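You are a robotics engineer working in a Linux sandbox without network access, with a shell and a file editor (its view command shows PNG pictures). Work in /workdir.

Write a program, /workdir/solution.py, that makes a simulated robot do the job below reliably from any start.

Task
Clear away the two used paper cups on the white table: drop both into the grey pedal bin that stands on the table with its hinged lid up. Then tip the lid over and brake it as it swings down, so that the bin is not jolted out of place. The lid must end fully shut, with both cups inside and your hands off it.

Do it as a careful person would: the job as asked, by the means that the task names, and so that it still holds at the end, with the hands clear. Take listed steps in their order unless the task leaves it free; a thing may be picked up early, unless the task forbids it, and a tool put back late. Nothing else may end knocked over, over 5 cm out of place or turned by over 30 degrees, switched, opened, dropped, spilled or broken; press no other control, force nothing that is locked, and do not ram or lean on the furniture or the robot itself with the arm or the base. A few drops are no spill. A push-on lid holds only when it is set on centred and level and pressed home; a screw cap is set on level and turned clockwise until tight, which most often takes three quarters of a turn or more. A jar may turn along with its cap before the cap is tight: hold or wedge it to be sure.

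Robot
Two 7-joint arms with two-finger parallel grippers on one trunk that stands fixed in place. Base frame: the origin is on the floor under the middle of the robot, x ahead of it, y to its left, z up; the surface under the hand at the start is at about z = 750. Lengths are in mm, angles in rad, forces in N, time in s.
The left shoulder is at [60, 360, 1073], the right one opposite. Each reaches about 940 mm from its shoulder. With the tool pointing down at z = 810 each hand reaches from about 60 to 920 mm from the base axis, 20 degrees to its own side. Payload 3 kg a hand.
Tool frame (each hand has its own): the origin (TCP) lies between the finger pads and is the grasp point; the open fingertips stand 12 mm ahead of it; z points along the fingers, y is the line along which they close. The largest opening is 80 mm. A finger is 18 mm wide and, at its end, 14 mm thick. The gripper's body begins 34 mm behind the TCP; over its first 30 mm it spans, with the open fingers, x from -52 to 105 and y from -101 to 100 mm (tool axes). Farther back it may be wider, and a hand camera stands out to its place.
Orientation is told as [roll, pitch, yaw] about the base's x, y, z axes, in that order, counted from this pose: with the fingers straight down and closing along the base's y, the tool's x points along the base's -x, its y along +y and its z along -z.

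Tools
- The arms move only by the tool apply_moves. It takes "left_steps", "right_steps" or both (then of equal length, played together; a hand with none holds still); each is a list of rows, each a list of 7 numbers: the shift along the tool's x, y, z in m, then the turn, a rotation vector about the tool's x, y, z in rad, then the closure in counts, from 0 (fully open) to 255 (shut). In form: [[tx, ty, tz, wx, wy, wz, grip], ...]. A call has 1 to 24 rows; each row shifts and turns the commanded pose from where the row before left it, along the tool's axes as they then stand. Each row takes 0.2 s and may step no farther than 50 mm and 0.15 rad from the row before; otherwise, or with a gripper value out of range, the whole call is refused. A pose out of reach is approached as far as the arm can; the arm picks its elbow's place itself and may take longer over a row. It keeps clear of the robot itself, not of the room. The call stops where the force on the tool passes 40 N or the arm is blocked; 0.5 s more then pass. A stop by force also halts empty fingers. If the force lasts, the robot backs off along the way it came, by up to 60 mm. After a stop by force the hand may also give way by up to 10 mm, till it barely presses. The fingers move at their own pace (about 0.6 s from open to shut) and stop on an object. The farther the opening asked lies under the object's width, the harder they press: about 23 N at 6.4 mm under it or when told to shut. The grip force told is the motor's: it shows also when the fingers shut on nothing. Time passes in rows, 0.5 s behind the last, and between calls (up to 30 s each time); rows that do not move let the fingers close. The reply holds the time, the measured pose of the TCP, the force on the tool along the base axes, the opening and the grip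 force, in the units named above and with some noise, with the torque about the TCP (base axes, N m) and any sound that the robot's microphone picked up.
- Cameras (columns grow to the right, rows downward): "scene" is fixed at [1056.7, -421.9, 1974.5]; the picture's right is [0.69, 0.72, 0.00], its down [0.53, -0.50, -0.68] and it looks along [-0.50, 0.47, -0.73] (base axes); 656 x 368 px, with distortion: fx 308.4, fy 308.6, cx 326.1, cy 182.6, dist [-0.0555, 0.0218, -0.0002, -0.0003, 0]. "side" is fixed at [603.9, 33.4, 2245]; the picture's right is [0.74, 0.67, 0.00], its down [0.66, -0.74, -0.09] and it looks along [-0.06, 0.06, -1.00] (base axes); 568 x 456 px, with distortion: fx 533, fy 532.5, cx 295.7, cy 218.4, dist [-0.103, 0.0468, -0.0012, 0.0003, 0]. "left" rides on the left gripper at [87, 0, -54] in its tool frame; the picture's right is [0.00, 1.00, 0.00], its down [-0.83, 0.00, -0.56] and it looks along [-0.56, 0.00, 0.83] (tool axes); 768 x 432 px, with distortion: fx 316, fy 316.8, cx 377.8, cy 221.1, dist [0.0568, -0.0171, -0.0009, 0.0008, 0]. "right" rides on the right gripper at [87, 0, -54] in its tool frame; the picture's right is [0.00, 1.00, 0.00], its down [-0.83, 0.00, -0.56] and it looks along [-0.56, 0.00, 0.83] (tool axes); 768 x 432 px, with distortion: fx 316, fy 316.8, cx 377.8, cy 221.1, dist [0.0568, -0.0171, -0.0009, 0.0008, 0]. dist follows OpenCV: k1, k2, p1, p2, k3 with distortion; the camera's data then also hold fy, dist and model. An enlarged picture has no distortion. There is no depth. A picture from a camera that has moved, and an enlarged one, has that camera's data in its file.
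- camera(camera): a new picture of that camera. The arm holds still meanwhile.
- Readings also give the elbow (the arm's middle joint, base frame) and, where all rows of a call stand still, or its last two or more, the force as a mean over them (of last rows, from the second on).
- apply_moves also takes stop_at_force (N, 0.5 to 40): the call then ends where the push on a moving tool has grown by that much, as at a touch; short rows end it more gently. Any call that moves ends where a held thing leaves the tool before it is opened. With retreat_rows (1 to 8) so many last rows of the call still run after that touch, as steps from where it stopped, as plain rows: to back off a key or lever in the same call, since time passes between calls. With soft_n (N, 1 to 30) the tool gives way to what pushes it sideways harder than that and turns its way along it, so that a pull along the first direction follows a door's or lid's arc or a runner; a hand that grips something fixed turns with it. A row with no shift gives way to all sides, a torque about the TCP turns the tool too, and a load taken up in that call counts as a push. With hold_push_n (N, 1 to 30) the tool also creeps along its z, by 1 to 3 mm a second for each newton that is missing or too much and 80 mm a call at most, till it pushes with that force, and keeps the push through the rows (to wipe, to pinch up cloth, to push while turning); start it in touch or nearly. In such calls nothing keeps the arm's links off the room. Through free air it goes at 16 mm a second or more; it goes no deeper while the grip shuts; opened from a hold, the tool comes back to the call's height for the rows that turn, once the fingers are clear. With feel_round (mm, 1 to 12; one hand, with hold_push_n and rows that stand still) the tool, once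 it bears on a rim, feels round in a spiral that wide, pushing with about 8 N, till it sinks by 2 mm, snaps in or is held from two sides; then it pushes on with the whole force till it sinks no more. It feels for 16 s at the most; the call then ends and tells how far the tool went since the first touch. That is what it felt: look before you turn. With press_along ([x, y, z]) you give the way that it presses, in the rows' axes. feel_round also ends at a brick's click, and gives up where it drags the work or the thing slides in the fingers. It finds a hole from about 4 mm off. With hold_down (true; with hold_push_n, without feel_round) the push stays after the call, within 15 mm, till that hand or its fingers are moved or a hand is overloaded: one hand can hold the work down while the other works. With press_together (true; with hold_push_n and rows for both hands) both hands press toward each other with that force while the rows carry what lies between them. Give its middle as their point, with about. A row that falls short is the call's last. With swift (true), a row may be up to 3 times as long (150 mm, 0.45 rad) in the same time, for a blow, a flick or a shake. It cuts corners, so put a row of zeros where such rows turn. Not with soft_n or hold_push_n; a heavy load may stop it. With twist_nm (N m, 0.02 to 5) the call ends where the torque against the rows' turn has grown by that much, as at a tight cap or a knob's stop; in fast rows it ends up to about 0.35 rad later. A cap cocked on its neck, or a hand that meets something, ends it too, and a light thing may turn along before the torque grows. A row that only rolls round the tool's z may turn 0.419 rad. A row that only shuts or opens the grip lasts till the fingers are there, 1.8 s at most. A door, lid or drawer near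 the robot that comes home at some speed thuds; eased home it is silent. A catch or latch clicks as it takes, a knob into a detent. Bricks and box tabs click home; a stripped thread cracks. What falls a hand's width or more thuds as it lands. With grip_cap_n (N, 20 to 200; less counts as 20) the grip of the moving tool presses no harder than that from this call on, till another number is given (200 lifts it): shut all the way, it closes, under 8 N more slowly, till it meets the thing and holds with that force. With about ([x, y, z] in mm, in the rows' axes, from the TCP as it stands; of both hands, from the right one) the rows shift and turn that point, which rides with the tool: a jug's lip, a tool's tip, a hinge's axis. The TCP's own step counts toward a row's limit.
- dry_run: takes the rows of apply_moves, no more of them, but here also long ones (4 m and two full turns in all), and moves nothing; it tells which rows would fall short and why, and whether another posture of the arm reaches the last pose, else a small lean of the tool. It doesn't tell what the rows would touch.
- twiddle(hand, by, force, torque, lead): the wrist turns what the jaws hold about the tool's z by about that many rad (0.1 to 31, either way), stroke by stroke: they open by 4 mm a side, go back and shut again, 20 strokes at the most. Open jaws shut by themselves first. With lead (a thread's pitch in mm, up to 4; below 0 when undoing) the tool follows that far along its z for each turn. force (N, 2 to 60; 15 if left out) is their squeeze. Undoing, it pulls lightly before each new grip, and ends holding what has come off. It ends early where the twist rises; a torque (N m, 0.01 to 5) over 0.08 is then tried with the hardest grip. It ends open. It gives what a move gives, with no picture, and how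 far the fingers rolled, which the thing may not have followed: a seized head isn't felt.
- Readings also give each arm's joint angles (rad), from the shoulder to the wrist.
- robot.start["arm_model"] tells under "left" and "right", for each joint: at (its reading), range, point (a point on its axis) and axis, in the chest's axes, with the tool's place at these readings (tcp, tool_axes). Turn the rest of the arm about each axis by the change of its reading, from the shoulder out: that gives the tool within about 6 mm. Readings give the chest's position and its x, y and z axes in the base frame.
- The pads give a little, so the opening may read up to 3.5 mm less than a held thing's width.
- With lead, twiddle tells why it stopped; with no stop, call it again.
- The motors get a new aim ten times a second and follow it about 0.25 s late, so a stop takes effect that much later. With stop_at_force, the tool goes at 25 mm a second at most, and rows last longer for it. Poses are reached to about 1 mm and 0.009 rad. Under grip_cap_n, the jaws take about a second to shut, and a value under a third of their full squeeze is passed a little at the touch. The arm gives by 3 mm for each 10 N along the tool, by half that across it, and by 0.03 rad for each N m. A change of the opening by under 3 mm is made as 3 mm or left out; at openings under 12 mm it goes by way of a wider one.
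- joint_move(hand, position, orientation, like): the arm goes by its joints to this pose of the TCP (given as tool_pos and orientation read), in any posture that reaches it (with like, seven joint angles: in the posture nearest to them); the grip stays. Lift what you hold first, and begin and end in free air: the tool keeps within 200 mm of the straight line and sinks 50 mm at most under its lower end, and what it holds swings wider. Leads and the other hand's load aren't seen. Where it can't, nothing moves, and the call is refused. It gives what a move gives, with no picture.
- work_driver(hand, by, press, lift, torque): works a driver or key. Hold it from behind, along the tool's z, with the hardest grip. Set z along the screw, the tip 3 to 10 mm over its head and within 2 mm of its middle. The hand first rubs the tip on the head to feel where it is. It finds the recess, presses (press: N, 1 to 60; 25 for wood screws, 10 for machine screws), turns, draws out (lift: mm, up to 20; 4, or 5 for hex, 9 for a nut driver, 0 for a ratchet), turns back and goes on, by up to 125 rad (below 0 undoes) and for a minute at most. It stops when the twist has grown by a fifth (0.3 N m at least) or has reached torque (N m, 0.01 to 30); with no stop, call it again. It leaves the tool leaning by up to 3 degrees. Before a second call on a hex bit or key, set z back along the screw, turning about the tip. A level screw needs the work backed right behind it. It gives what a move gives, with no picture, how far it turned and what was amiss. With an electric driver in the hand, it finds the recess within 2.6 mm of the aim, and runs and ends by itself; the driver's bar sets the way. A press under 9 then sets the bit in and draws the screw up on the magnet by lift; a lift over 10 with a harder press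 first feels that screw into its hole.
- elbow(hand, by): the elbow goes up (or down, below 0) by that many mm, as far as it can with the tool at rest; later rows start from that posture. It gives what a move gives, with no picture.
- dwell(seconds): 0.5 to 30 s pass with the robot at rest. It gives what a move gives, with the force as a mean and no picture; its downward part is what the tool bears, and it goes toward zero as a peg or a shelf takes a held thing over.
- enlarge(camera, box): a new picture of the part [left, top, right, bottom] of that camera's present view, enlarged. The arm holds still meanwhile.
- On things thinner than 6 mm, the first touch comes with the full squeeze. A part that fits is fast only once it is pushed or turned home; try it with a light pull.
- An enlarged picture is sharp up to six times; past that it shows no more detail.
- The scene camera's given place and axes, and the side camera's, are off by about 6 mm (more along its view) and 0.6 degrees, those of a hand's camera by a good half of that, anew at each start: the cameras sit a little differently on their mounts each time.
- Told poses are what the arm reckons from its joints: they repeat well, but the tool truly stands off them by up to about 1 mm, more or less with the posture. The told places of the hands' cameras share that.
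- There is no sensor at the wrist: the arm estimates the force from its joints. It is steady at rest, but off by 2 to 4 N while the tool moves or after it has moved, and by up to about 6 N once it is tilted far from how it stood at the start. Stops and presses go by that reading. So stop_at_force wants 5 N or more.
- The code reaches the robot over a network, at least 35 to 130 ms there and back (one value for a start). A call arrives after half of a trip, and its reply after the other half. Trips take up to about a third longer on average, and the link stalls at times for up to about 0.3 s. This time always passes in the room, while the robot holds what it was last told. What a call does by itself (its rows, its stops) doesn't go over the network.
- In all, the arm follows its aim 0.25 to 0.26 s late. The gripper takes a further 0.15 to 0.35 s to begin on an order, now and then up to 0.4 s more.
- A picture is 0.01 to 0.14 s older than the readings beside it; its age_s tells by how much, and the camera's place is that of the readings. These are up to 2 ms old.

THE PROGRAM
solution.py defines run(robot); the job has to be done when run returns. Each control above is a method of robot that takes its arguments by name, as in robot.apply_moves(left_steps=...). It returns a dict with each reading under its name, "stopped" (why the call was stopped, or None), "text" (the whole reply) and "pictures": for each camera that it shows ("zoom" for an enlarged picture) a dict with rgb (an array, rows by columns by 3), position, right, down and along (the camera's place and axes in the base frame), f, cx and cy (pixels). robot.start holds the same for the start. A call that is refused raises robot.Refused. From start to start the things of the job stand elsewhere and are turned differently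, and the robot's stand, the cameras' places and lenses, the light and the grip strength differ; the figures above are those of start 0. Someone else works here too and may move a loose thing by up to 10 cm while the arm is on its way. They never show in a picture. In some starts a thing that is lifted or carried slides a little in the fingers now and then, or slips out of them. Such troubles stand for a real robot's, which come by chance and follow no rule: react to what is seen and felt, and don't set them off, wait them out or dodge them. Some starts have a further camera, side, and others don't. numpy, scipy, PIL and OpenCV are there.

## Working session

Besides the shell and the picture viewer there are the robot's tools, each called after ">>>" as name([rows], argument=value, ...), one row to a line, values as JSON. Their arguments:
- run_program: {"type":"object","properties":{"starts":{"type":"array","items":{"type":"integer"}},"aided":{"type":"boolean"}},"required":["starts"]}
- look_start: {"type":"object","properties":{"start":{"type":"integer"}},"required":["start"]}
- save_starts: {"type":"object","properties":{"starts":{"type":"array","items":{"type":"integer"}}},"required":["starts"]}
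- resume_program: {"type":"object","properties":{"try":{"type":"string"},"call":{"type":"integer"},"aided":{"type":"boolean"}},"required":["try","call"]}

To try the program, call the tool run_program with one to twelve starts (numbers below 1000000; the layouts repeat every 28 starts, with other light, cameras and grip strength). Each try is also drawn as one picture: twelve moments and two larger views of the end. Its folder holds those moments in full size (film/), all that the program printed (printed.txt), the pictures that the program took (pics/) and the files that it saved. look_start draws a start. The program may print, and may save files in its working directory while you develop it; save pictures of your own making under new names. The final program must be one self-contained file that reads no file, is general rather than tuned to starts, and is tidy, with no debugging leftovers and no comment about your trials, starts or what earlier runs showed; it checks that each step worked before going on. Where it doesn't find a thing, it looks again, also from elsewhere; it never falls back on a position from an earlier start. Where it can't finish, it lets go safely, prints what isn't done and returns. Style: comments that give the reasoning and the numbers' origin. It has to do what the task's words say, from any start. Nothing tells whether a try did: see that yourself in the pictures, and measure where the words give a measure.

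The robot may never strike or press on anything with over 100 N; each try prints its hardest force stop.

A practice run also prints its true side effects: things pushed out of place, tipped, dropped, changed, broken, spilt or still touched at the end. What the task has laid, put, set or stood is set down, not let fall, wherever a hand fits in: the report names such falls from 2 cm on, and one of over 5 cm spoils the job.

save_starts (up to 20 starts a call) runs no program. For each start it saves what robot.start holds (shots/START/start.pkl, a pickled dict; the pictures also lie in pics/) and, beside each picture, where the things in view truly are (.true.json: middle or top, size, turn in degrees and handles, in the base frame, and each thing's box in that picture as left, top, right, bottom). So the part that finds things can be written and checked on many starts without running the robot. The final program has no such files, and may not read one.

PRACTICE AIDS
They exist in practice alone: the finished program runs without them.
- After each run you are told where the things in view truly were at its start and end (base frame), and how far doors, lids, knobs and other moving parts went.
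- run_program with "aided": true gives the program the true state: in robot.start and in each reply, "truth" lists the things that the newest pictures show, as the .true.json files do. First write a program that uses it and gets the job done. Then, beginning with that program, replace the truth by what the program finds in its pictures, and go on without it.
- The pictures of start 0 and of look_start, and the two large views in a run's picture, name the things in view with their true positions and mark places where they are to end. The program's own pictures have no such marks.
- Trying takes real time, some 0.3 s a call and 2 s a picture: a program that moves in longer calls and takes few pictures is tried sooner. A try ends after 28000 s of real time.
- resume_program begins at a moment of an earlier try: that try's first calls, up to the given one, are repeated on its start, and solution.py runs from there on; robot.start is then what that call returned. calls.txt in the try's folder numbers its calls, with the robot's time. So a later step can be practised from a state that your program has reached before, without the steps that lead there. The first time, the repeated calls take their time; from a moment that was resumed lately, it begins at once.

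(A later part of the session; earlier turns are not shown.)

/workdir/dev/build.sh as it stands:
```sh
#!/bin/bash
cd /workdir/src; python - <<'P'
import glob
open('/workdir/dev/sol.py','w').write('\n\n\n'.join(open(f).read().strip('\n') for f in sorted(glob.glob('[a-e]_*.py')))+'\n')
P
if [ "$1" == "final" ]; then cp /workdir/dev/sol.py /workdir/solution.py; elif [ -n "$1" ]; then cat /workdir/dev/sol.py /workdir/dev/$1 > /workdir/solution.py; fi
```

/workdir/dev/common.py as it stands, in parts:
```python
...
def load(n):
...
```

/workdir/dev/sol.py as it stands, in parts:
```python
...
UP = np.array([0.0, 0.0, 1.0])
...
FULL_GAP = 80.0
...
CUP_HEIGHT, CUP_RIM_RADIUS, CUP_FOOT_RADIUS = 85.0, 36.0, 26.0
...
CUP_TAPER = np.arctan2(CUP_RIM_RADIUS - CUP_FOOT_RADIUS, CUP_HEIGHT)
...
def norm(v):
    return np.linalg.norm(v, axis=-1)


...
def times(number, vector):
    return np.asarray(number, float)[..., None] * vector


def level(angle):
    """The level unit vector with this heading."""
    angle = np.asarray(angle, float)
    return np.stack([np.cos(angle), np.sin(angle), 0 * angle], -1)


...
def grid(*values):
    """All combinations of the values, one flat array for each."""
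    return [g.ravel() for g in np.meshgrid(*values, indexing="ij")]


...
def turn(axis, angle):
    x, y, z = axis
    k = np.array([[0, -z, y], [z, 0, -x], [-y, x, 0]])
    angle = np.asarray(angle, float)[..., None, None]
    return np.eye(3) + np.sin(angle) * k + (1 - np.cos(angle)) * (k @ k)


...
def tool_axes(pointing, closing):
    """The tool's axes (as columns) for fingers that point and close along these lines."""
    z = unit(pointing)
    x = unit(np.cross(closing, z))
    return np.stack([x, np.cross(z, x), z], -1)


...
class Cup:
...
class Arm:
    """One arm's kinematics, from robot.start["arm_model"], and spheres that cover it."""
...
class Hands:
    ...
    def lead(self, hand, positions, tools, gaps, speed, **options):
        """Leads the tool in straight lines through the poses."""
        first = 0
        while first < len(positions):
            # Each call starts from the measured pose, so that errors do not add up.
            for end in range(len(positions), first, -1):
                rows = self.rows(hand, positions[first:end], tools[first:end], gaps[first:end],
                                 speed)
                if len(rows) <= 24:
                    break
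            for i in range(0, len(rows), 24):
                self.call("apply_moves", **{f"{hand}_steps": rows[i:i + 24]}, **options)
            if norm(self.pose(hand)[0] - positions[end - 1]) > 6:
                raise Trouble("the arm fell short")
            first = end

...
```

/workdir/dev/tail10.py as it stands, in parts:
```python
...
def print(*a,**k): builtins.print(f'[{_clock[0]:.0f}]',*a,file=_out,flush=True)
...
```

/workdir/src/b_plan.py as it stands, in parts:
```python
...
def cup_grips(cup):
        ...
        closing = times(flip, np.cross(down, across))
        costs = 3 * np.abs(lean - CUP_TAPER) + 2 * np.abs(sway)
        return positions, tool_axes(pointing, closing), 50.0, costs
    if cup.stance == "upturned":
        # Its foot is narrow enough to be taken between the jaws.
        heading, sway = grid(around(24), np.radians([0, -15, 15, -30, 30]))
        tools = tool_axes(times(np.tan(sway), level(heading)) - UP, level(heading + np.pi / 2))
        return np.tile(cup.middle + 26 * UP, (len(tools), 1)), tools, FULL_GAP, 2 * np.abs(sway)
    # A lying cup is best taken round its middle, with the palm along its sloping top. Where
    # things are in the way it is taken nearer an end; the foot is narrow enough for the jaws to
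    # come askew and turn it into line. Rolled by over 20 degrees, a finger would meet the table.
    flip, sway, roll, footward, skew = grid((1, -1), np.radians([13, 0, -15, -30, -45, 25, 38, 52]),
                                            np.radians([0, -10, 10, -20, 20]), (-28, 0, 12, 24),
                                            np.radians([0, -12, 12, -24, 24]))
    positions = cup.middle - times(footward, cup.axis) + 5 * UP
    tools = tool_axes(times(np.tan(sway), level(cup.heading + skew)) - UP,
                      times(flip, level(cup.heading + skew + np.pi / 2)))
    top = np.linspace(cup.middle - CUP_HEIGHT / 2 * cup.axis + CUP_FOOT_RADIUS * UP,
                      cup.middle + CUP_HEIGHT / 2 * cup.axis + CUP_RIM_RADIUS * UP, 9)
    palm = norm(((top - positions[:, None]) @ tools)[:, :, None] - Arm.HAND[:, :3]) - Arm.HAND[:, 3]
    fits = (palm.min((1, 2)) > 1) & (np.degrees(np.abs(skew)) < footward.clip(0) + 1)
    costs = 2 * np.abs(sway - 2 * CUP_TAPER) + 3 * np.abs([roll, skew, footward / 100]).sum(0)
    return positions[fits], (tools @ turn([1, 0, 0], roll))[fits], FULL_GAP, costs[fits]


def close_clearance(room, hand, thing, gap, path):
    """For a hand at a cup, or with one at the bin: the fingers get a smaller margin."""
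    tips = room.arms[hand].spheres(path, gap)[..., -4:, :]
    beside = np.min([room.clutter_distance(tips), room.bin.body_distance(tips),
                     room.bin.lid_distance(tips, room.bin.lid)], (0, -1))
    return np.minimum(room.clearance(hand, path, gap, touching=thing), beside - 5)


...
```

```bash
cd /workdir && dev/build.sh tail10.py && cd dev && cat > t26.py <<'E'
from sol import *
cup=Cup(500,0,"lying",0.0)
flip, sway, roll, footward, skew = grid((1, -1), np.radians([13, 0, -15, -30, -45, 25, 38, 52]),
                                        np.radians([0, -10, 10, -20, 20]), (-28, 0, 12, 24),
                                        np.radians([0, -12, 12, -24, 24]))
positions = cup.middle - times(footward, cup.axis) + 5 * UP
tools = tool_axes(times(np.tan(sway), level(cup.heading + skew)) - UP,
                  times(flip, level(cup.heading + skew + np.pi / 2)))
top = np.linspace(cup.middle - CUP_HEIGHT / 2 * cup.axis + CUP_FOOT_RADIUS * UP,
                  cup.middle + CUP_HEIGHT / 2 * cup.axis + CUP_RIM_RADIUS * UP, 9)
palm = norm(((top - positions[:, None]) @ tools)[:, :, None] - Arm.HAND[:, :3]) - Arm.HAND[:, 3]
m=palm.min((1,2))
for f in (1,-1):
  print('flip',f)
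  for fw in (-28,0,12,24):
    print(fw,[(round(np.degrees(s)),round(float(x),1)) for s,x in zip(sway[(flip==f)&(footward==fw)&(roll==0)&(skew==0)],m[(flip==f)&(footward==fw)&(roll==0)&(skew==0)])])
E
python t26.py
```

```text
flip 1
-28 [(13, 3.5), (0, 0.4), (-15, -2.9), (-30, -3.3), (-45, -0.3), (25, 0.9), (38, -5.0), (52, -11.4)]
0 [(13, 7.0), (0, 0.0), (-15, -6.4), (-30, -11.7), (-45, -22.5), (25, 4.7), (38, -1.1), (52, -10.1)]
12 [(13, 8.3), (0, 1.4), (-15, -6.7), (-30, -11.4), (-45, -23.7), (25, 5.8), (38, 0.6), (52, -2.2)]
24 [(13, 9.5), (0, 2.8), (-15, -6.7), (-30, -11.0), (-45, -22.1), (25, 8.0), (38, 5.9), (52, 6.1)]
flip -1
-28 [(13, 3.5), (0, 0.4), (-15, -2.9), (-30, -3.3), (-45, -0.3), (25, -1.8), (38, -7.9), (52, -11.4)]
0 [(13, 7.0), (0, 4.1), (-15, -2.5), (-30, -11.7), (-45, -22.5), (25, 2.4), (38, -1.1), (52, -10.1)]
12 [(13, 8.3), (0, 5.6), (-15, -1.6), (-30, -11.4), (-45, -23.7), (25, 5.8), (38, 0.6), (52, -2.2)]
24 [(13, 9.5), (0, 2.4), (-15, -0.7), (-30, -11.0), (-45, -22.1), (25, 8.0), (38, 5.9), (52, 6.1)]
```

```bash
cd /workdir && python - <<'E'
p='src/b_plan.py'; s=open(p).read()
a=s.index("    # A lying cup is best taken round its middle"); b=s.index("def close_clearance")
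s=s[:a]+'''    # A lying cup is best taken round its middle, with the palm along its sloping top. Where
    # things are in the way it is taken nearer its foot, which is narrow enough for the jaws to
    # come askew and turn it into line. Rolled by over 20 degrees, a finger would meet the table.
    flip, sway, roll, footward, skew = grid((1, -1), np.radians([13, 0, 25, 38, 52]),
                                            np.radians([0, -10, 10, -20, 20]), (0, 12, 24),
                                            np.radians([0, -12, 12, -24, 24]))
    positions = cup.middle - times(footward, cup.axis) + 5 * UP
    tools = tool_axes(times(np.tan(sway), level(cup.heading + skew)) - UP,
                      times(flip, level(cup.heading + skew + np.pi / 2)))
    top = np.linspace(cup.middle - CUP_HEIGHT / 2 * cup.axis + CUP_FOOT_RADIUS * UP,
                      cup.middle + CUP_HEIGHT / 2 * cup.axis + CUP_RIM_RADIUS * UP, 9)
    palm = norm(((top - positions[:, None]) @ tools)[:, :, None] - Arm.HAND[:, :3]) - Arm.HAND[:, 3]
    fits = (palm.min((1, 2)) > 1) & (np.degrees(np.abs(skew)) < footward + 1)
    costs = 2 * np.abs(sway - 2 * CUP_TAPER) + 3 * np.abs([roll, skew, footward / 100]).sum(0)
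    return positions[fits], (tools @ turn([1, 0, 0], roll))[fits], FULL_GAP, costs[fits]


'''+s[b:]
open(p,'w').write(s)
E
dev/build.sh tail10.py; awk 'length>100' src/*.py; ls runs | tail -15; ls shots | head -40; cat dev/replay.py
```

```text
034_start1054
034_start1055
034_start1056
035_start2016
035_start2017
035_start2018
035_start2020
035_start2021
035_start2022
035_start2023
035_start2024
035_start2025
035_start2026
035_start2027
035_start2028
0
1
10
11
12
13
14
15
16
17
18
19
2
20
21
22
23
24
25
26
27
28
29
3
30
31
32
33
34
35
36
37
38
39
4
5
6
7
8
9
import pickle,numpy as np,glob
from sol import *
class Fake:
    def __init__(s,start): s.start=start; s.Refused=Exception
def looks(path):
    """yields (job, views, truth lid angle, true bin) for each run of camera calls"""
    s,L=pickle.load(open(path,'rb')); job=Job(Fake(s)); V=[]; T={}
    def tr(r):
        for t in r.get('truth') or []:
            if 'lid' in t['name']: T['lid']=t
            if t['name']=='bin': T['bin']=t
        if r.get('truth'): T['cups']=[t for t in r['truth'] if t['name']=='paper cup']
    tr(s)
    for name,k,r in L+[('end',{}, {})]:
        if name=='camera':
            v=job.eyes.view(k['camera'],r['pictures'][k['camera']]); v.rgb=r['pictures'][k['camera']]['rgb']; V.append(v); tr(r)
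            if len(V)==len(s['pictures']): yield job,V,T; V=[]
        elif name!='enlarge':
            if V: yield job,V,T
            V=[]
            if name!='end': job.hands.note(r); tr(r)

def state(path,upto=None):
    """job after its last (or given) full look, with the survey redone offline"""
    allv=[]
    for k,(job,V,T) in enumerate(looks(path)):
        if len(V)>1:
            job.eyes.follow_bin(V); last=V
            if job.eyes.table is None: job.eyes.table=find_table(V+job.first_views,job.room.bin)
        if k==upto: break
    room=job.room; room.cups=[c for c in find_cups(last,room.bin,job.eyes.table) if c.score>0.65]
    room.clutter=map_clutter(last,room.bin,room.cups,job.eyes.table)
    return job,last,T
```

>>> look_start(start=3)

```text
clock: 0.0
left_tool_pos: [303.0, 144.9, 1520.8]
left_orientation: [0.0, 0.0, -0.002]
left_wrist_force: [0.0, 0.0, 0.0]
left_moment: [0.0, 0.0, 0.0]
left_finger_gap: 80.0
left_grip_force: 0.1
left_joint angles: [0.475, -0.192, 0.176, 0.976, 0.049, 2.354, 0.681]
left_elbow: [71.1, 338.1, 1399.1]
right_tool_pos: [314.0, -119.6, 1520.8]
right_orientation: [0.0, 0.0, 0.0]
right_wrist_force: [0.0, 0.0, 0.0]
right_moment: [0.0, 0.0, 0.0]
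right_finger_gap: 80.0
right_grip_force: 0.0
right_joint angles: [0.567, -0.094, 0.161, 0.866, 0.023, 2.368, 0.742]
right_elbow: [96.1, -320.8, 1395.1]
chest position: [-0.0, 0.2, 1072.9]
chest axes: [[1.0, 0.0, 0.0], [0.0, 1.0, 0.0], [0.0, 0.0, 1.0]]
pictures: runs/036_start3/pics/000_scene.png, runs/036_start3/pics/000_right.png, runs/036_start3/pics/000_left.png, runs/036_start3/pics/000_side.png
```

View /workdir/runs/036_start3/pics/000_scene.png

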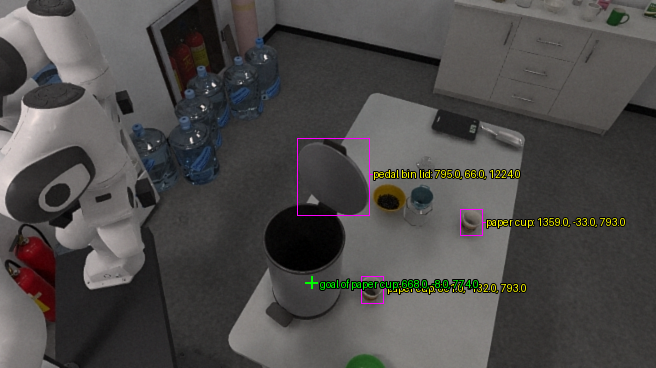

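View /workdir/runs/036_start3/pics/000_side.png

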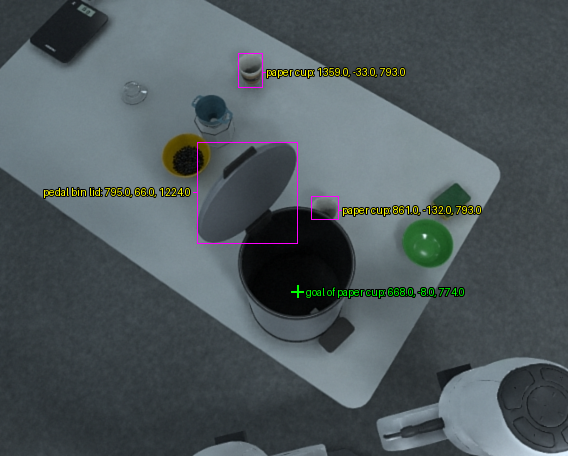

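```bash
cd /workdir && python - <<'E'
import json,glob,pickle,numpy as np
for n in (3,31):
    f=sorted(glob.glob(f'shots/{n}/**/*side*.true.json',recursive=True) or glob.glob(f'shots/{n}/**/*.true.json',recursive=True))[0]
    for t in json.load(open(f)) if isinstance(json.load(open(f)),list) else json.load(open(f))['things']:
        print(n,{k:v for k,v in t.items() if k in('name','centre','top','size','turn')})
E
```

```text
3 {'name': 'paper cup', 'centre': [1359.0, -33.0, 793.0], 'size': [74.0, 72.0, 85.0]}
3 {'name': 'bin', 'top': [668.0, -8.0, 774.0], 'size': [176.0, 176.0]}
3 {'name': 'paper cup', 'centre': [861.0, -132.0, 793.0], 'size': [74.0, 72.0, 85.0]}
3 {'name': 'pedal bin lid', 'centre': [795.0, 66.0, 1224.0]}
31 {'name': 'paper cup', 'centre': [1359.0, -33.0, 793.0], 'size': [74.0, 72.0, 85.0]}
31 {'name': 'bin', 'top': [668.0, -8.0, 774.0], 'size': [176.0, 176.0]}
31 {'name': 'paper cup', 'centre': [861.0, -132.0, 793.0], 'size': [74.0, 72.0, 85.0]}
31 {'name': 'pedal bin lid', 'centre': [795.0, 66.0, 1224.0]}
```

>>> run_program(starts=[2017,2023,2025,2016,2029,2030,2031,2032,2033,2034,2035,2036], aided=true)

```text
start 2017: the program ran to its end; ended at 290 s after 143 calls; force stops 0; side effects: none; picture: runs/037_start2017/film.png
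truly, at the start (base frame, mm): paper cup middle [273.0, -124.0, 793.0], turned -8.0 degrees; paper cup middle [364.0, 200.0, 793.0], turned -79.0 degrees; pedal bin lid middle [753.0, -156.0, 1224.0], turned to 94.0 degrees (shut 0.0, open 94.0)
truly, at the end (base frame, mm): pedal bin lid middle [604.0, -164.0, 1113.0], turned to -0.0 degrees (shut 0.0, open 94.0)
truly, parts that move: pedal bin lid turns from 0 (shut) to 94 (open) degrees: 94 at the start, -0 to 94 on the way, -0 at the end; pedal turns from 0 (shut) to 6 (open) degrees: -0 at the start, -0 to -0 on the way, -0 at the end

start 2023: the program ran to its end; ended at 246 s after 126 calls; force stops 0; side effects: none; picture: runs/037_start2023/film.png
truly, at the start (base frame, mm): paper cup middle [308.0, -424.0, 793.0], turned -175.0 degrees; paper cup middle [318.0, 198.0, 793.0], turned 65.0 degrees; pedal bin lid middle [911.0, -187.0, 1224.0], turned to 94.0 degrees (shut 0.0, open 94.0)
truly, at the end (base frame, mm): pedal bin lid middle [781.0, -113.0, 1113.0], turned to -0.0 degrees (shut 0.0, open 94.0)
truly, parts that move: pedal bin lid turns from 0 (shut) to 94 (open) degrees: 94 at the start, -0 to 94 on the way, -0 at the end; pedal turns from 0 (shut) to 6 (open) degrees: -0 at the start, -0 to -0 on the way, -0 at the end

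start 2025: the program ran to its end; ended at 250 s after 128 calls; force stops 0; side effects: none; picture: runs/037_start2025/film.png
truly, at the start (base frame, mm): paper cup middle [446.0, -180.0, 793.0], turned 11.0 degrees; bin top [798.0, -42.0, 774.0], turned 10.0 degrees; paper cup middle [452.0, 165.0, 793.0], turned -99.0 degrees; pedal bin lid middle [772.0, 103.0, 1224.0], turned to 94.0 degrees (shut 0.0, open 94.0)
truly, at the end (base frame, mm): paper cup middle [738.0, -27.0, 805.0], turned -126.0 degrees; pedal bin lid middle [798.0, -43.0, 1113.0], turned to -0.0 degrees (shut 0.0, open 94.0)
truly, parts that move: pedal bin lid turns from 0 (shut) to 94 (open) degrees: 94 at the start, -0 to 94 on the way, -0 at the end; pedal turns from 0 (shut) to 6 (open) degrees: -0 at the start, -0 to -0 on the way, -0 at the end

start 2016: the program ran to its end; ended at 369 s after 167 calls; force stops 0; side effects: none; picture: runs/037_start2016/film.png
truly, at the start (base frame, mm): paper cup middle [394.0, -148.0, 793.0], turned -152.0 degrees; bin top [790.0, 147.0, 774.0], turned 34.0 degrees; paper cup middle [487.0, 112.0, 793.0], turned 24.0 degrees; pedal bin lid middle [708.0, 270.0, 1224.0], turned to 94.0 degrees (shut 0.0, open 94.0)
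truly, at the end (base frame, mm): pedal bin lid middle [791.0, 146.0, 1113.0], turned to -0.0 degrees (shut 0.0, open 94.0)
truly, parts that move: pedal bin lid turns from 0 (shut) to 94 (open) degrees: 94 at the start, -0 to 94 on the way, -0 at the end; pedal turns from 0 (shut) to 6 (open) degrees: -0 at the start, -0 to -0 on the way, -0 at the end

start 2029: the program ran to its end; ended at 245 s after 128 calls; force stops 0; side effects: none; picture: runs/037_start2029/film.png
truly, at the start (base frame, mm): paper cup middle [444.0, -226.0, 793.0], turned -108.0 degrees; bin top [861.0, 12.0, 774.0], turned 8.0 degrees; paper cup middle [597.0, -17.0, 793.0], turned 14.0 degrees; pedal bin lid middle [839.0, 158.0, 1224.0], turned to 94.0 degrees (shut 0.0, open 94.0)
truly, at the end (base frame, mm): paper cup middle [891.0, 57.0, 807.0], turned -38.0 degrees; pedal bin lid middle [861.0, 11.0, 1113.0], turned to -0.0 degrees (shut 0.0, open 94.0)
truly, parts that move: pedal bin lid turns from 0 (shut) to 94 (open) degrees: 94 at the start, -0 to 94 on the way, -0 at the end; pedal turns from 0 (shut) to 6 (open) degrees: -0 at the start, -0 to -0 on the way, -0 at the end

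start 2030: the program ran to its end; ended at 248 s after 125 calls; force stops 0; side effects: none; picture: runs/037_start2030/film.png
truly, at the start (base frame, mm): paper cup middle [518.0, 73.0, 793.0], turned -44.0 degrees; bin top [795.0, 129.0, 774.0], turned 0.0 degrees; paper cup middle [350.0, 299.0, 793.0], turned -25.0 degrees; pedal bin lid middle [796.0, 277.0, 1224.0], turned to 94.0 degrees (shut 0.0, open 94.0); funnel middle [577.0, -270.0, 856.0], turned -90.0 degrees
truly, at the end (base frame, mm): pedal bin lid middle [795.0, 128.0, 1113.0], turned to -0.0 degrees (shut 0.0, open 94.0)
truly, parts that move: pedal bin lid turns from 0 (shut) to 94 (open) degrees: 94 at the start, -0 to 94 on the way, -0 at the end; pedal turns from 0 (shut) to 6 (open) degrees: -0 at the start, -0 to -0 on the way, -0 at the end

start 2031: the program ran to its end; ended at 372 s after 176 calls; force stops 0; side effects: none; picture: runs/037_start2031/film.png
truly, at the start (base frame, mm): paper cup middle [911.0, -233.0, 793.0], turned -173.0 degrees; bin top [843.0, 59.0, 774.0], turned 142.0 degrees; paper cup middle [662.0, -59.0, 793.0], turned -7.0 degrees; pedal bin lid middle [753.0, -58.0, 1224.0], turned to 94.0 degrees (shut 0.0, open 94.0)
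truly, at the end (base frame, mm): paper cup middle [786.0, 103.0, 817.0], turned -94.0 degrees; pedal bin lid middle [844.0, 60.0, 1113.0], turned to -0.0 degrees (shut 0.0, open 94.0)
truly, parts that move: pedal bin lid turns from 0 (shut) to 94 (open) degrees: 94 at the start, -0 to 94 on the way, -0 at the end; pedal turns from 0 (shut) to 6 (open) degrees: -0 at the start, -0 to -0 on the way, -0 at the end

start 2032: the program ran to its end; ended at 253 s after 123 calls; force stops 0; side effects: none; picture: runs/037_start2032/film.png
truly, at the start (base frame, mm): paper cup middle [986.0, 339.0, 793.0], turned 46.0 degrees; bin top [698.0, -56.0, 774.0], turned -97.0 degrees; paper cup middle [809.0, -292.0, 793.0], turned 91.0 degrees; pedal bin lid middle [845.0, -74.0, 1224.0], turned to 94.0 degrees (shut 0.0, open 94.0)
truly, at the end (base frame, mm): pedal bin lid middle [697.0, -56.0, 1113.0], turned to -0.0 degrees (shut 0.0, open 94.0)
truly, parts that move: pedal bin lid turns from 0 (shut) to 94 (open) degrees: 94 at the start, -0 to 94 on the way, -0 at the end; pedal turns from 0 (shut) to 6 (open) degrees: -0 at the start, -0 to -0 on the way, -0 at the end

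start 2033: the program ran to its end; ended at 270 s after 134 calls; force stops 0; side effects: none; picture: runs/037_start2033/film.png
truly, at the start (base frame, mm): paper cup middle [667.0, -1023.0, 793.0], turned 157.0 degrees; bin top [918.0, -509.0, 774.0], turned 152.0 degrees; paper cup middle [503.0, -723.0, 793.0], turned -28.0 degrees; pedal bin lid middle [849.0, -640.0, 1224.0], turned to 94.0 degrees (shut 0.0, open 94.0)
truly, at the end (base frame, mm): paper cup middle [901.0, -511.0, 817.0], turned -177.0 degrees; paper cup middle [851.0, -470.0, 817.0], turned 3.0 degrees; pedal bin lid middle [918.0, -508.0, 1113.0], turned to -0.0 degrees (shut 0.0, open 94.0)
truly, parts that move: pedal bin lid turns from 0 (shut) to 94 (open) degrees: 94 at the start, -0 to 94 on the way, -0 at the end; pedal turns from 0 (shut) to 6 (open) degrees: -0 at the start, -0 to -0 on the way, -0 at the end

start 2034: the program ran to its end; ended at 253 s after 126 calls; force stops 0; side effects: none; picture: runs/037_start2034/film.png
truly, at the start (base frame, mm): paper cup middle [415.0, -429.0, 793.0], turned 29.0 degrees; bin top [845.0, -25.0, 774.0], turned -167.0 degrees; paper cup middle [293.0, 87.0, 793.0], turned -79.0 degrees; pedal bin lid middle [878.0, -169.0, 1224.0], turned to 94.0 degrees (shut 0.0, open 94.0)
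truly, at the end (base frame, mm): pedal bin lid middle [845.0, -24.0, 1113.0], turned to -0.0 degrees (shut 0.0, open 94.0)
truly, parts that move: pedal bin lid turns from 0 (shut) to 94 (open) degrees: 94 at the start, -0 to 94 on the way, -0 at the end; pedal turns from 0 (shut) to 6 (open) degrees: -0 at the start, -0 to -0 on the way, -0 at the end

start 2035: the program ran to its end; ended at 297 s after 154 calls; force stops 0; side effects: none; picture: runs/037_start2035/film.png
truly, at the start (base frame, mm): paper cup middle [353.0, -211.0, 793.0], turned 53.0 degrees; bin top [677.0, -58.0, 774.0], turned 175.0 degrees; paper cup middle [405.0, 175.0, 793.0], turned -22.0 degrees; pedal bin lid middle [664.0, -205.0, 1224.0], turned to 94.0 degrees (shut 0.0, open 94.0)
truly, at the end (base frame, mm): paper cup middle [708.0, -103.0, 817.0], turned 24.0 degrees; pedal bin lid middle [677.0, -57.0, 1113.0], turned to -0.0 degrees (shut 0.0, open 94.0)
truly, parts that move: pedal bin lid turns from 0 (shut) to 94 (open) degrees: 94 at the start, -0 to 94 on the way, -0 at the end; pedal turns from 0 (shut) to 6 (open) degrees: -0 at the start, -0 to -0 on the way, -0 at the end

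start 2036: the program ran to its end; ended at 315 s after 150 calls; force stops 0; side effects: none; picture: runs/037_start2036/film.png
truly, at the start (base frame, mm): paper cup middle [411.0, -265.0, 793.0], turned -20.0 degrees; bin top [782.0, -76.0, 774.0], turned 145.0 degrees; paper cup middle [301.0, 213.0, 793.0], turned -81.0 degrees; pedal bin lid middle [697.0, -197.0, 1224.0], turned to 94.0 degrees (shut 0.0, open 94.0)
truly, at the end (base frame, mm): paper cup middle [734.0, -46.0, 804.0], turned 10.0 degrees; pedal bin lid middle [783.0, -75.0, 1113.0], turned to -0.0 degrees (shut 0.0, open 94.0)
truly, parts that move: pedal bin lid turns from 0 (shut) to 94 (open) degrees: 94 at the start, -0 to 94 on the way, -0 at the end; pedal turns from 0 (shut) to 6 (open) degrees: -0 at the start, -0 to -0 on the way, -0 at the end
```

```bash
cd /workdir && for d in runs/037_start*; do echo "== ${d##*_}"; grep -v "fresh\|^\[[0-9]*\] bin \|  at " $d/out.txt | sed 's/\[\[.*//; s/  */ /g; s/apply_moves //; s/ None//' | cut -c1-110 | grep -v "^\[[0-9]*\] lid" | tr '\n' ';' | cut -c1-900; echo; done
```

```text
== start2016
[8] survey 2 ['upr(489,111) s0.91 e2', 'upr(396,-146) s0.91 e3'] 20s;[8] choose upr(489,111) s0.91 e2 right cost 2.9 lean 7 13s;[48] fit 1 upr(491,113) s0.90 e4;[52] fit 1 upr(489,113) s0.80 e2;[61] joint_move thud stopped (right hand): the held thing left the tool; the commanded pose is now the measure;[63] Setback: the cup slipped out of the fingers.;[72] survey 2 ['upr(396,-146) s0.90 e3', 'upr(500,85) s0.90 e3'] 10s;[72] choose upr(500,85) s0.90 e3 right cost 3.2 lean 7 13s;[105] fit 1 upr(500,84) s0.92 e2;[109] fit 1 upr(500,82) s0.79 e1;[116] stopped in row 6 (right hand): the held thing left the tool; the commanded pose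 is now the measured one ;[117] Setback: the cup slipped out of the fingers.;[128] survey 2 ['upr(396,-146) s0.90 e3', 'upr(505,78) s0.90 e2'] 10s;[128] choose upr(505,78) s0.90 e2 right cost 2.8 lean 7 13s;[158] fit 1 upr(505,78) s0.90 e2;[162] fit 1 upr(505,78) s0

== start2017
[9] survey 2 ['upr(269,-122) s0.87 e4', 'upr(361,200) s0.85 e3'] 18s;[9] choose upr(269,-122) s0.87 e4 left cost 2.0 lean 7 6s;[42] fit 1 upr(272,-125) s0.88 e1;[46] fit 1 lyi(258,-139) s0.50 e41;[46] Setback: the cup is no longer as it was seen.;[56] survey 2 ['upr(252,-178) s0.88 e4', 'upr(361,200) s0.86 e3'] 9s;[56] choose upr(252,-178) s0.88 e4 left cost 2.5 lean 7 7s;[80] fit 1 upr(255,-180) s0.93 e1;[84] fit 1 upr(257,-180) s0.85 e1;[95] forced slip at [ 373. -296. 1217.];[97] thud ;[99] Setback: the cup slipped out of the fingers.;[108] survey 2 ['upr(361,200) s0.85 e3', 'lyi(381,-383) s0.81 e2'] 10s;[108] choose upr(361,200) s0.85 e3 right cost 3.3 lean 16 7s;[133] fit 1 upr(363,200) s0.85 e1;[137] fit 1 upr(363,202) s0.79 e2;[156] thud ;[164] survey 1 ['lyi(378,-383) s0.82 e4'] 9s;[164] choose lyi(378,-383) s0.82 e4 right cost 4.5 lean 13 2s;[185] fit 1 lyi(383,-382) s0.78 e1;[1

== start2023
[8] survey 2 ['upr(308,-424) s0.90 e0', 'upr(317,203) s0.88 e5'] 21s;[8] choose upr(317,203) s0.88 e5 right cost 2.2 lean 7 3s;[40] fit 1 upr(319,198) s0.91 e1;[44] fit 1 upr(319,198) s0.85 e1;[56] forced slip at [ 490. 170. 1048.];[58] thud ;[60] Setback: the cup slipped out of the fingers.;[67] survey 2 ['upr(308,-424) s0.89 e0', 'upr(497,186) s0.80 e2'] 11s;[67] choose upr(308,-424) s0.89 e0 right cost 3.5 lean 30 6s;[91] fit 1 upr(307,-422) s0.86 e2;[95] fit 1 upr(305,-422) s0.83 e4;[113] thud ;[121] survey 1 ['upr(497,186) s0.81 e2'] 9s;[121] choose upr(497,186) s0.81 e2 right cost 3.9 lean 30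 4s;[142] fit 1 upr(497,189) s0.82 e5;[146] fit 1 upr(499,191) s0.81 e8;[166] thud ;[176] survey 0 [] 10s;[245] end 542s real, 80 cpu;

== start2025
[8] survey 2 ['upr(452,167) s0.90 e2', 'upr(445,-182) s0.88 e2'] 19s;[8] choose upr(445,-182) s0.88 e2 right cost 1.9 lean 7 7s;[42] fit 1 upr(447,-182) s0.92 e2;[46] fit 1 upr(447,-182) s0.78 e2;[59] forced slip at [ 678. -275. 1278.];[61] thud ;[63] Setback: the cup slipped out of the fingers.;[69] fit 2 upt(576,-286) s0.65 e127;[69] survey 2 ['upr(452,163) s0.89 e2', 'upt(576,-286) s0.65 e127'] 9s;[69] choose upr(452,163) s0.89 e2 right cost 2.2 lean 7 9s;[95] fit 1 upr(452,166) s0.93 e1;[99] fit 1 upr(452,166) s0.83 e1;[122] thud ;[133] fit 2 upt(576,-286) s0.67 e127;[133] survey 1 ['upt(576,-286) s0.67 e127'] 10s;[133] choose upt(576,-286) s0.67 e127 right cost 2.6 lean 0 3s;[153] fit 1 upt(574,-286) s0.77 e129;[157] fit 1 upt(574,-286) s0.79 e129;[177] thud ;[188] survey 0 [] 8s;[249] end 522s real, 79 cpu;

== start2029
[8] survey 2 ['upr(596,-18) s0.91 e1', 'upr(444,-227) s0.90 e1'] 18s;[8] choose upr(596,-18) s0.91 e1 right cost 2.7 lean 7 6s;[39] fit 1 upr(596,-15) s0.91 e2;[43] fit 1 upr(596,-15) s0.76 e2;[54] forced slip at [ 703. -8. 1218.];[56] thud ;[59] Setback: the cup slipped out of the fingers.;[66] fit 2 lyi(624,47) s0.75 e2;[66] survey 2 ['upr(444,-227) s0.90 e1', 'lyi(624,47) s0.75 e2'] 9s;[66] choose upr(444,-227) s0.90 e1 right cost 3.1 lean 7 9s;[91] fit 1 upr(444,-227) s0.91 e1;[94] fit 1 upr(444,-227) s0.80 e1;[113] thud ;[123] fit 2 lyi(624,46) s0.74 e2;[123] survey 1 ['lyi(624,46) s0.74 e2'] 9s;[123] choose lyi(624,46) s0.74 e2 right cost 4.3 lean 0 3s;[146] fit 1 lyi(619,47) s0.77 e3;[150] fit 1 lyi(619,48) s0.65 e3;[175] thud ;[187] survey 0 [] 8s;[244] end 538s real, 78 cpu;

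== start2030
[9] survey 2 ['upr(516,71) s0.90 e3', 'upr(348,297) s0.89 e3'] 20s;[9] choose upr(516,71) s0.90 e3 left cost 2.4 lean 7 5s;[42] fit 1 upr(518,71) s0.88 e2;[46] fit 1 upr(518,71) s0.79 e2;[56] forced slip at [ 549. -43. 1010.];[58] thud ;[60] Setback: the cup slipped out of the fingers.;[67] survey 2 ['upr(348,297) s0.89 e3', 'lyi(598,-95) s0.82 e2'] 9s;[67] choose upr(348,297) s0.89 e3 left cost 3.9 lean 30 6s;[90] fit 1 upr(350,299) s0.84 e0;[94] fit 1 upr(350,299) s0.82 e0;[116] thud ;[125] survey 1 ['lyi(598,-95) s0.82 e2'] 9s;[125] choose lyi(598,-95) s0.82 e2 left cost 3.7 lean 16 3s;[147] fit 1 lyi(596,-95) s0.74 e4;[151] fit 1 lyi(596,-93) s0.76 e3;[172] thud ;[185] survey 0 [] 9s;[248] end 551s real, 80 cpu;

== start2031
[8] survey 2 ['upr(660,-61) s0.88 e3', 'upr(912,-238) s0.88 e5'] 18s;[8] choose upr(660,-61) s0.88 e3 left cost 2.8 lean 16 12s;[50] fit 1 upr(663,-57) s0.92 e2;[53] fit 1 upr(661,-57) s0.89 e2;[63] forced slip at [511. 61. 905.];[68] Setback: the cup slipped out of the fingers.;[78] survey 2 ['upr(912,-238) s0.88 e5', 'upr(532,51) s0.87 e2'] 10s;[78] choose upr(532,51) s0.87 e2 left cost 2.3 lean 7 13s;[108] fit 1 upr(529,51) s0.90 e4;[112] fit 1 lyi(492,43) s0.34 e121;[112] Setback: the cup is no longer as it was seen.;[122] survey 2 ['upr(912,-238) s0.88 e5', 'upr(612,31) s0.88 e4'] 10s;[122] choose upr(612,31) s0.88 e4 left cost 3.0 lean 7 13s;[154] fit 1 upr(614,31) s0.89 e4;[158] fit 1 upr(614,31) s0.77 e4;[172] joint_move thud stopped (left hand): the held thing left the tool; the commanded pose is now the measure;[174] Setback: the cup slipped out of the fingers.;[183] fit 2 lyi(

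== start2032
[8] survey 2 ['upr(809,-297) s0.90 e5', 'upr(984,336) s0.88 e4'] 26s;[8] choose upr(809,-297) s0.90 e5 right cost 1.5 lean 7 2s;[44] fit 1 upr(809,-287) s0.90 e5;[48] fit 1 upr(809,-287) s0.85 e5;[59] forced slip at [ 822. -388. 1043.];[62] thud ;[64] Setback: the cup slipped out of the fingers.;[72] survey 2 ['upr(987,338) s0.88 e1', 'lyi(964,-355) s0.82 e2'] 12s;[72] choose upr(987,338) s0.88 e1 left cost 6.1 lean 38 1s;[95] fit 1 upr(989,336) s0.84 e4;[98] fit 1 upr(989,336) s0.83 e4;[121] thud ;[130] survey 1 ['lyi(964,-354) s0.81 e1'] 12s;[130] choose lyi(964,-354) s0.81 e1 right cost 5.6 lean 38 1s;[150] fit 1 lyi(964,-351) s0.81 e2;[154] fit 1 lyi(964,-351) s0.81 e2;[175] thud, thud ;[185] survey 0 [] 11s;[252] end 546s real, 82 cpu;

== start2033
[6] survey 2 ['upr(665,-1029) s0.90 e6', 'upr(500,-724) s0.90 e3'] 25s;[6] choose upr(500,-724) s0.90 e3 right cost 3.1 lean 7 2s;[39] fit 1 upr(503,-719) s0.93 e4;[43] fit 1 upr(505,-719) s0.84 e4;[59] forced slip at [ 510. -887. 1212.];[62] thud ;[64] Setback: the cup slipped out of the fingers.;[72] fit 2 lyi(612,-906) s0.76 e2;[72] survey 2 ['upr(665,-1029) s0.85 e6', 'lyi(612,-906) s0.76 e2'] 15s;[72] choose lyi(612,-906) s0.76 e2 right cost 5.3 lean 13 3s;[97] fit 1 lyi(614,-903) s0.83 e2;[101] fit 1 lyi(614,-901) s0.82 e4;[127] thud ;[139] survey 1 ['upr(665,-1029) s0.90 e6'] 13s;[139] choose upr(665,-1029) s0.90 e6 right cost 5.4 lean 30 1s;[162] fit 1 upr(670,-1026) s0.87 e4;[167] fit 1 upr(668,-1028) s0.81 e5;[187] thud ;[198] survey 0 [] 12s;[270] end 601s real, 91 cpu;

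== start2034
[8] survey 2 ['upr(412,-428) s0.89 e3', 'upr(292,86) s0.84 e1'] 23s;[8] choose upr(412,-428) s0.89 e3 right cost 2.6 lean 7 5s;[43] fit 1 upr(412,-428) s0.93 e3;[47] fit 1 upr(412,-430) s0.81 e3;[57] forced slip at [ 575. -322. 1011.];[60] thud ;[62] Setback: the cup slipped out of the fingers.;[69] survey 2 ['upr(583,-332) s0.87 e4', 'upr(292,86) s0.84 e1'] 10s;[69] choose upr(583,-332) s0.87 e4 right cost 3.0 lean 7 4s;[89] fit 1 upr(588,-331) s0.89 e1;[93] fit 1 upr(586,-329) s0.80 e3;[112] thud ;[125] survey 1 ['upr(292,86) s0.84 e1'] 10s;[125] choose upr(292,86) s0.84 e1 right cost 3.1 lean 16 3s;[147] fit 1 upr(294,84) s0.85 e3;[150] fit 1 upr(295,84) s0.80 e4;[172] thud ;[184] survey 0 [] 10s;[252] end 531s real, 79 cpu;

== start2035
[8] survey 2 ['upr(352,-214) s0.89 e3', 'upr(404,172) s0.88 e3'] 21s;[8] choose upr(404,172) s0.88 e3 right cost 1.7 lean 7 4s;[41] fit 1 upr(404,177) s0.88 e2;[45] fit 1 upr(404,175) s0.82 e1;[59] forced slip at [ 602. 93. 1266.];[61] thud ;[63] Setback: the cup slipped out of the fingers.;[71] fit 2 lyi(560,195) s0.69 e1;[71] survey 2 ['upr(352,-214) s0.90 e3', 'lyi(560,195) s0.69 e1'] 12s;[71] choose upr(352,-214) s0.90 e3 right cost 2.1 lean 7 4s;[100] fit 1 upr(350,-209) s0.93 e4;[104] fit 1 upr(350,-209) s0.83 e4;[128] thud ;[141] fit 2 lyi(560,195) s0.69 e1;[141] survey 1 ['lyi(560,195) s0.69 e1'] 12s;[141] choose none;[165] fit 2 lyi(560,194) s0.67 e2;[165] survey 1 ['lyi(560,194) s0.67 e2'] 13s;[165] choose lyi(560,194) s0.67 e2 right cost 6.1 lean 24 2s;[192] fit 1 lyi(558,197) s0.80 e3;[196] fit 1 lyi(560,195) s0.81 e1;[220] thud ;[232] survey 0 [] 10s;[297] end 648s real, 99 

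== start2036
[8] survey 2 ['upr(412,-268) s0.91 e3', 'upr(304,210) s0.89 e4'] 23s;[8] choose upr(412,-268) s0.91 e3 left cost 3.1 lean 7 7s;[48] fit 1 upr(410,-267) s0.90 e2;[52] fit 1 lyi(439,-255) s0.27 e68;[52] Setback: the cup is no longer as it was seen.;[65] survey 2 ['upr(300,211) s0.89 e2', 'upr(492,-300) s0.89 e2'] 12s;[65] choose upr(492,-300) s0.89 e2 right cost 3.0 lean 7 7s;[90] fit 1 upr(494,-302) s0.90 e4;[94] fit 1 upr(494,-302) s0.82 e4;[108] forced slip at [ 564. 7. 1144.];[110] thud ;[112] Setback: the cup slipped out of the fingers.;[121] fit 2 lyi(577,80) s0.75 e0;[121] survey 2 ['upr(300,211) s0.89 e2', 'lyi(577,80) s0.75 e0'] 12s;[121] choose upr(300,211) s0.89 e2 right cost 3.7 lean 7 12s;[153] fit 1 upr(298,214) s0.91 e3;[157] fit 1 upr(298,214) s0.87 e3;[179] thud ;[192] fit 2 lyi(577,84) s0.75 e4;[192] survey 1 ['lyi(577,84) s0.75 e4'] 12s;[192] choose lyi(577,84) s0.75 e4 
```

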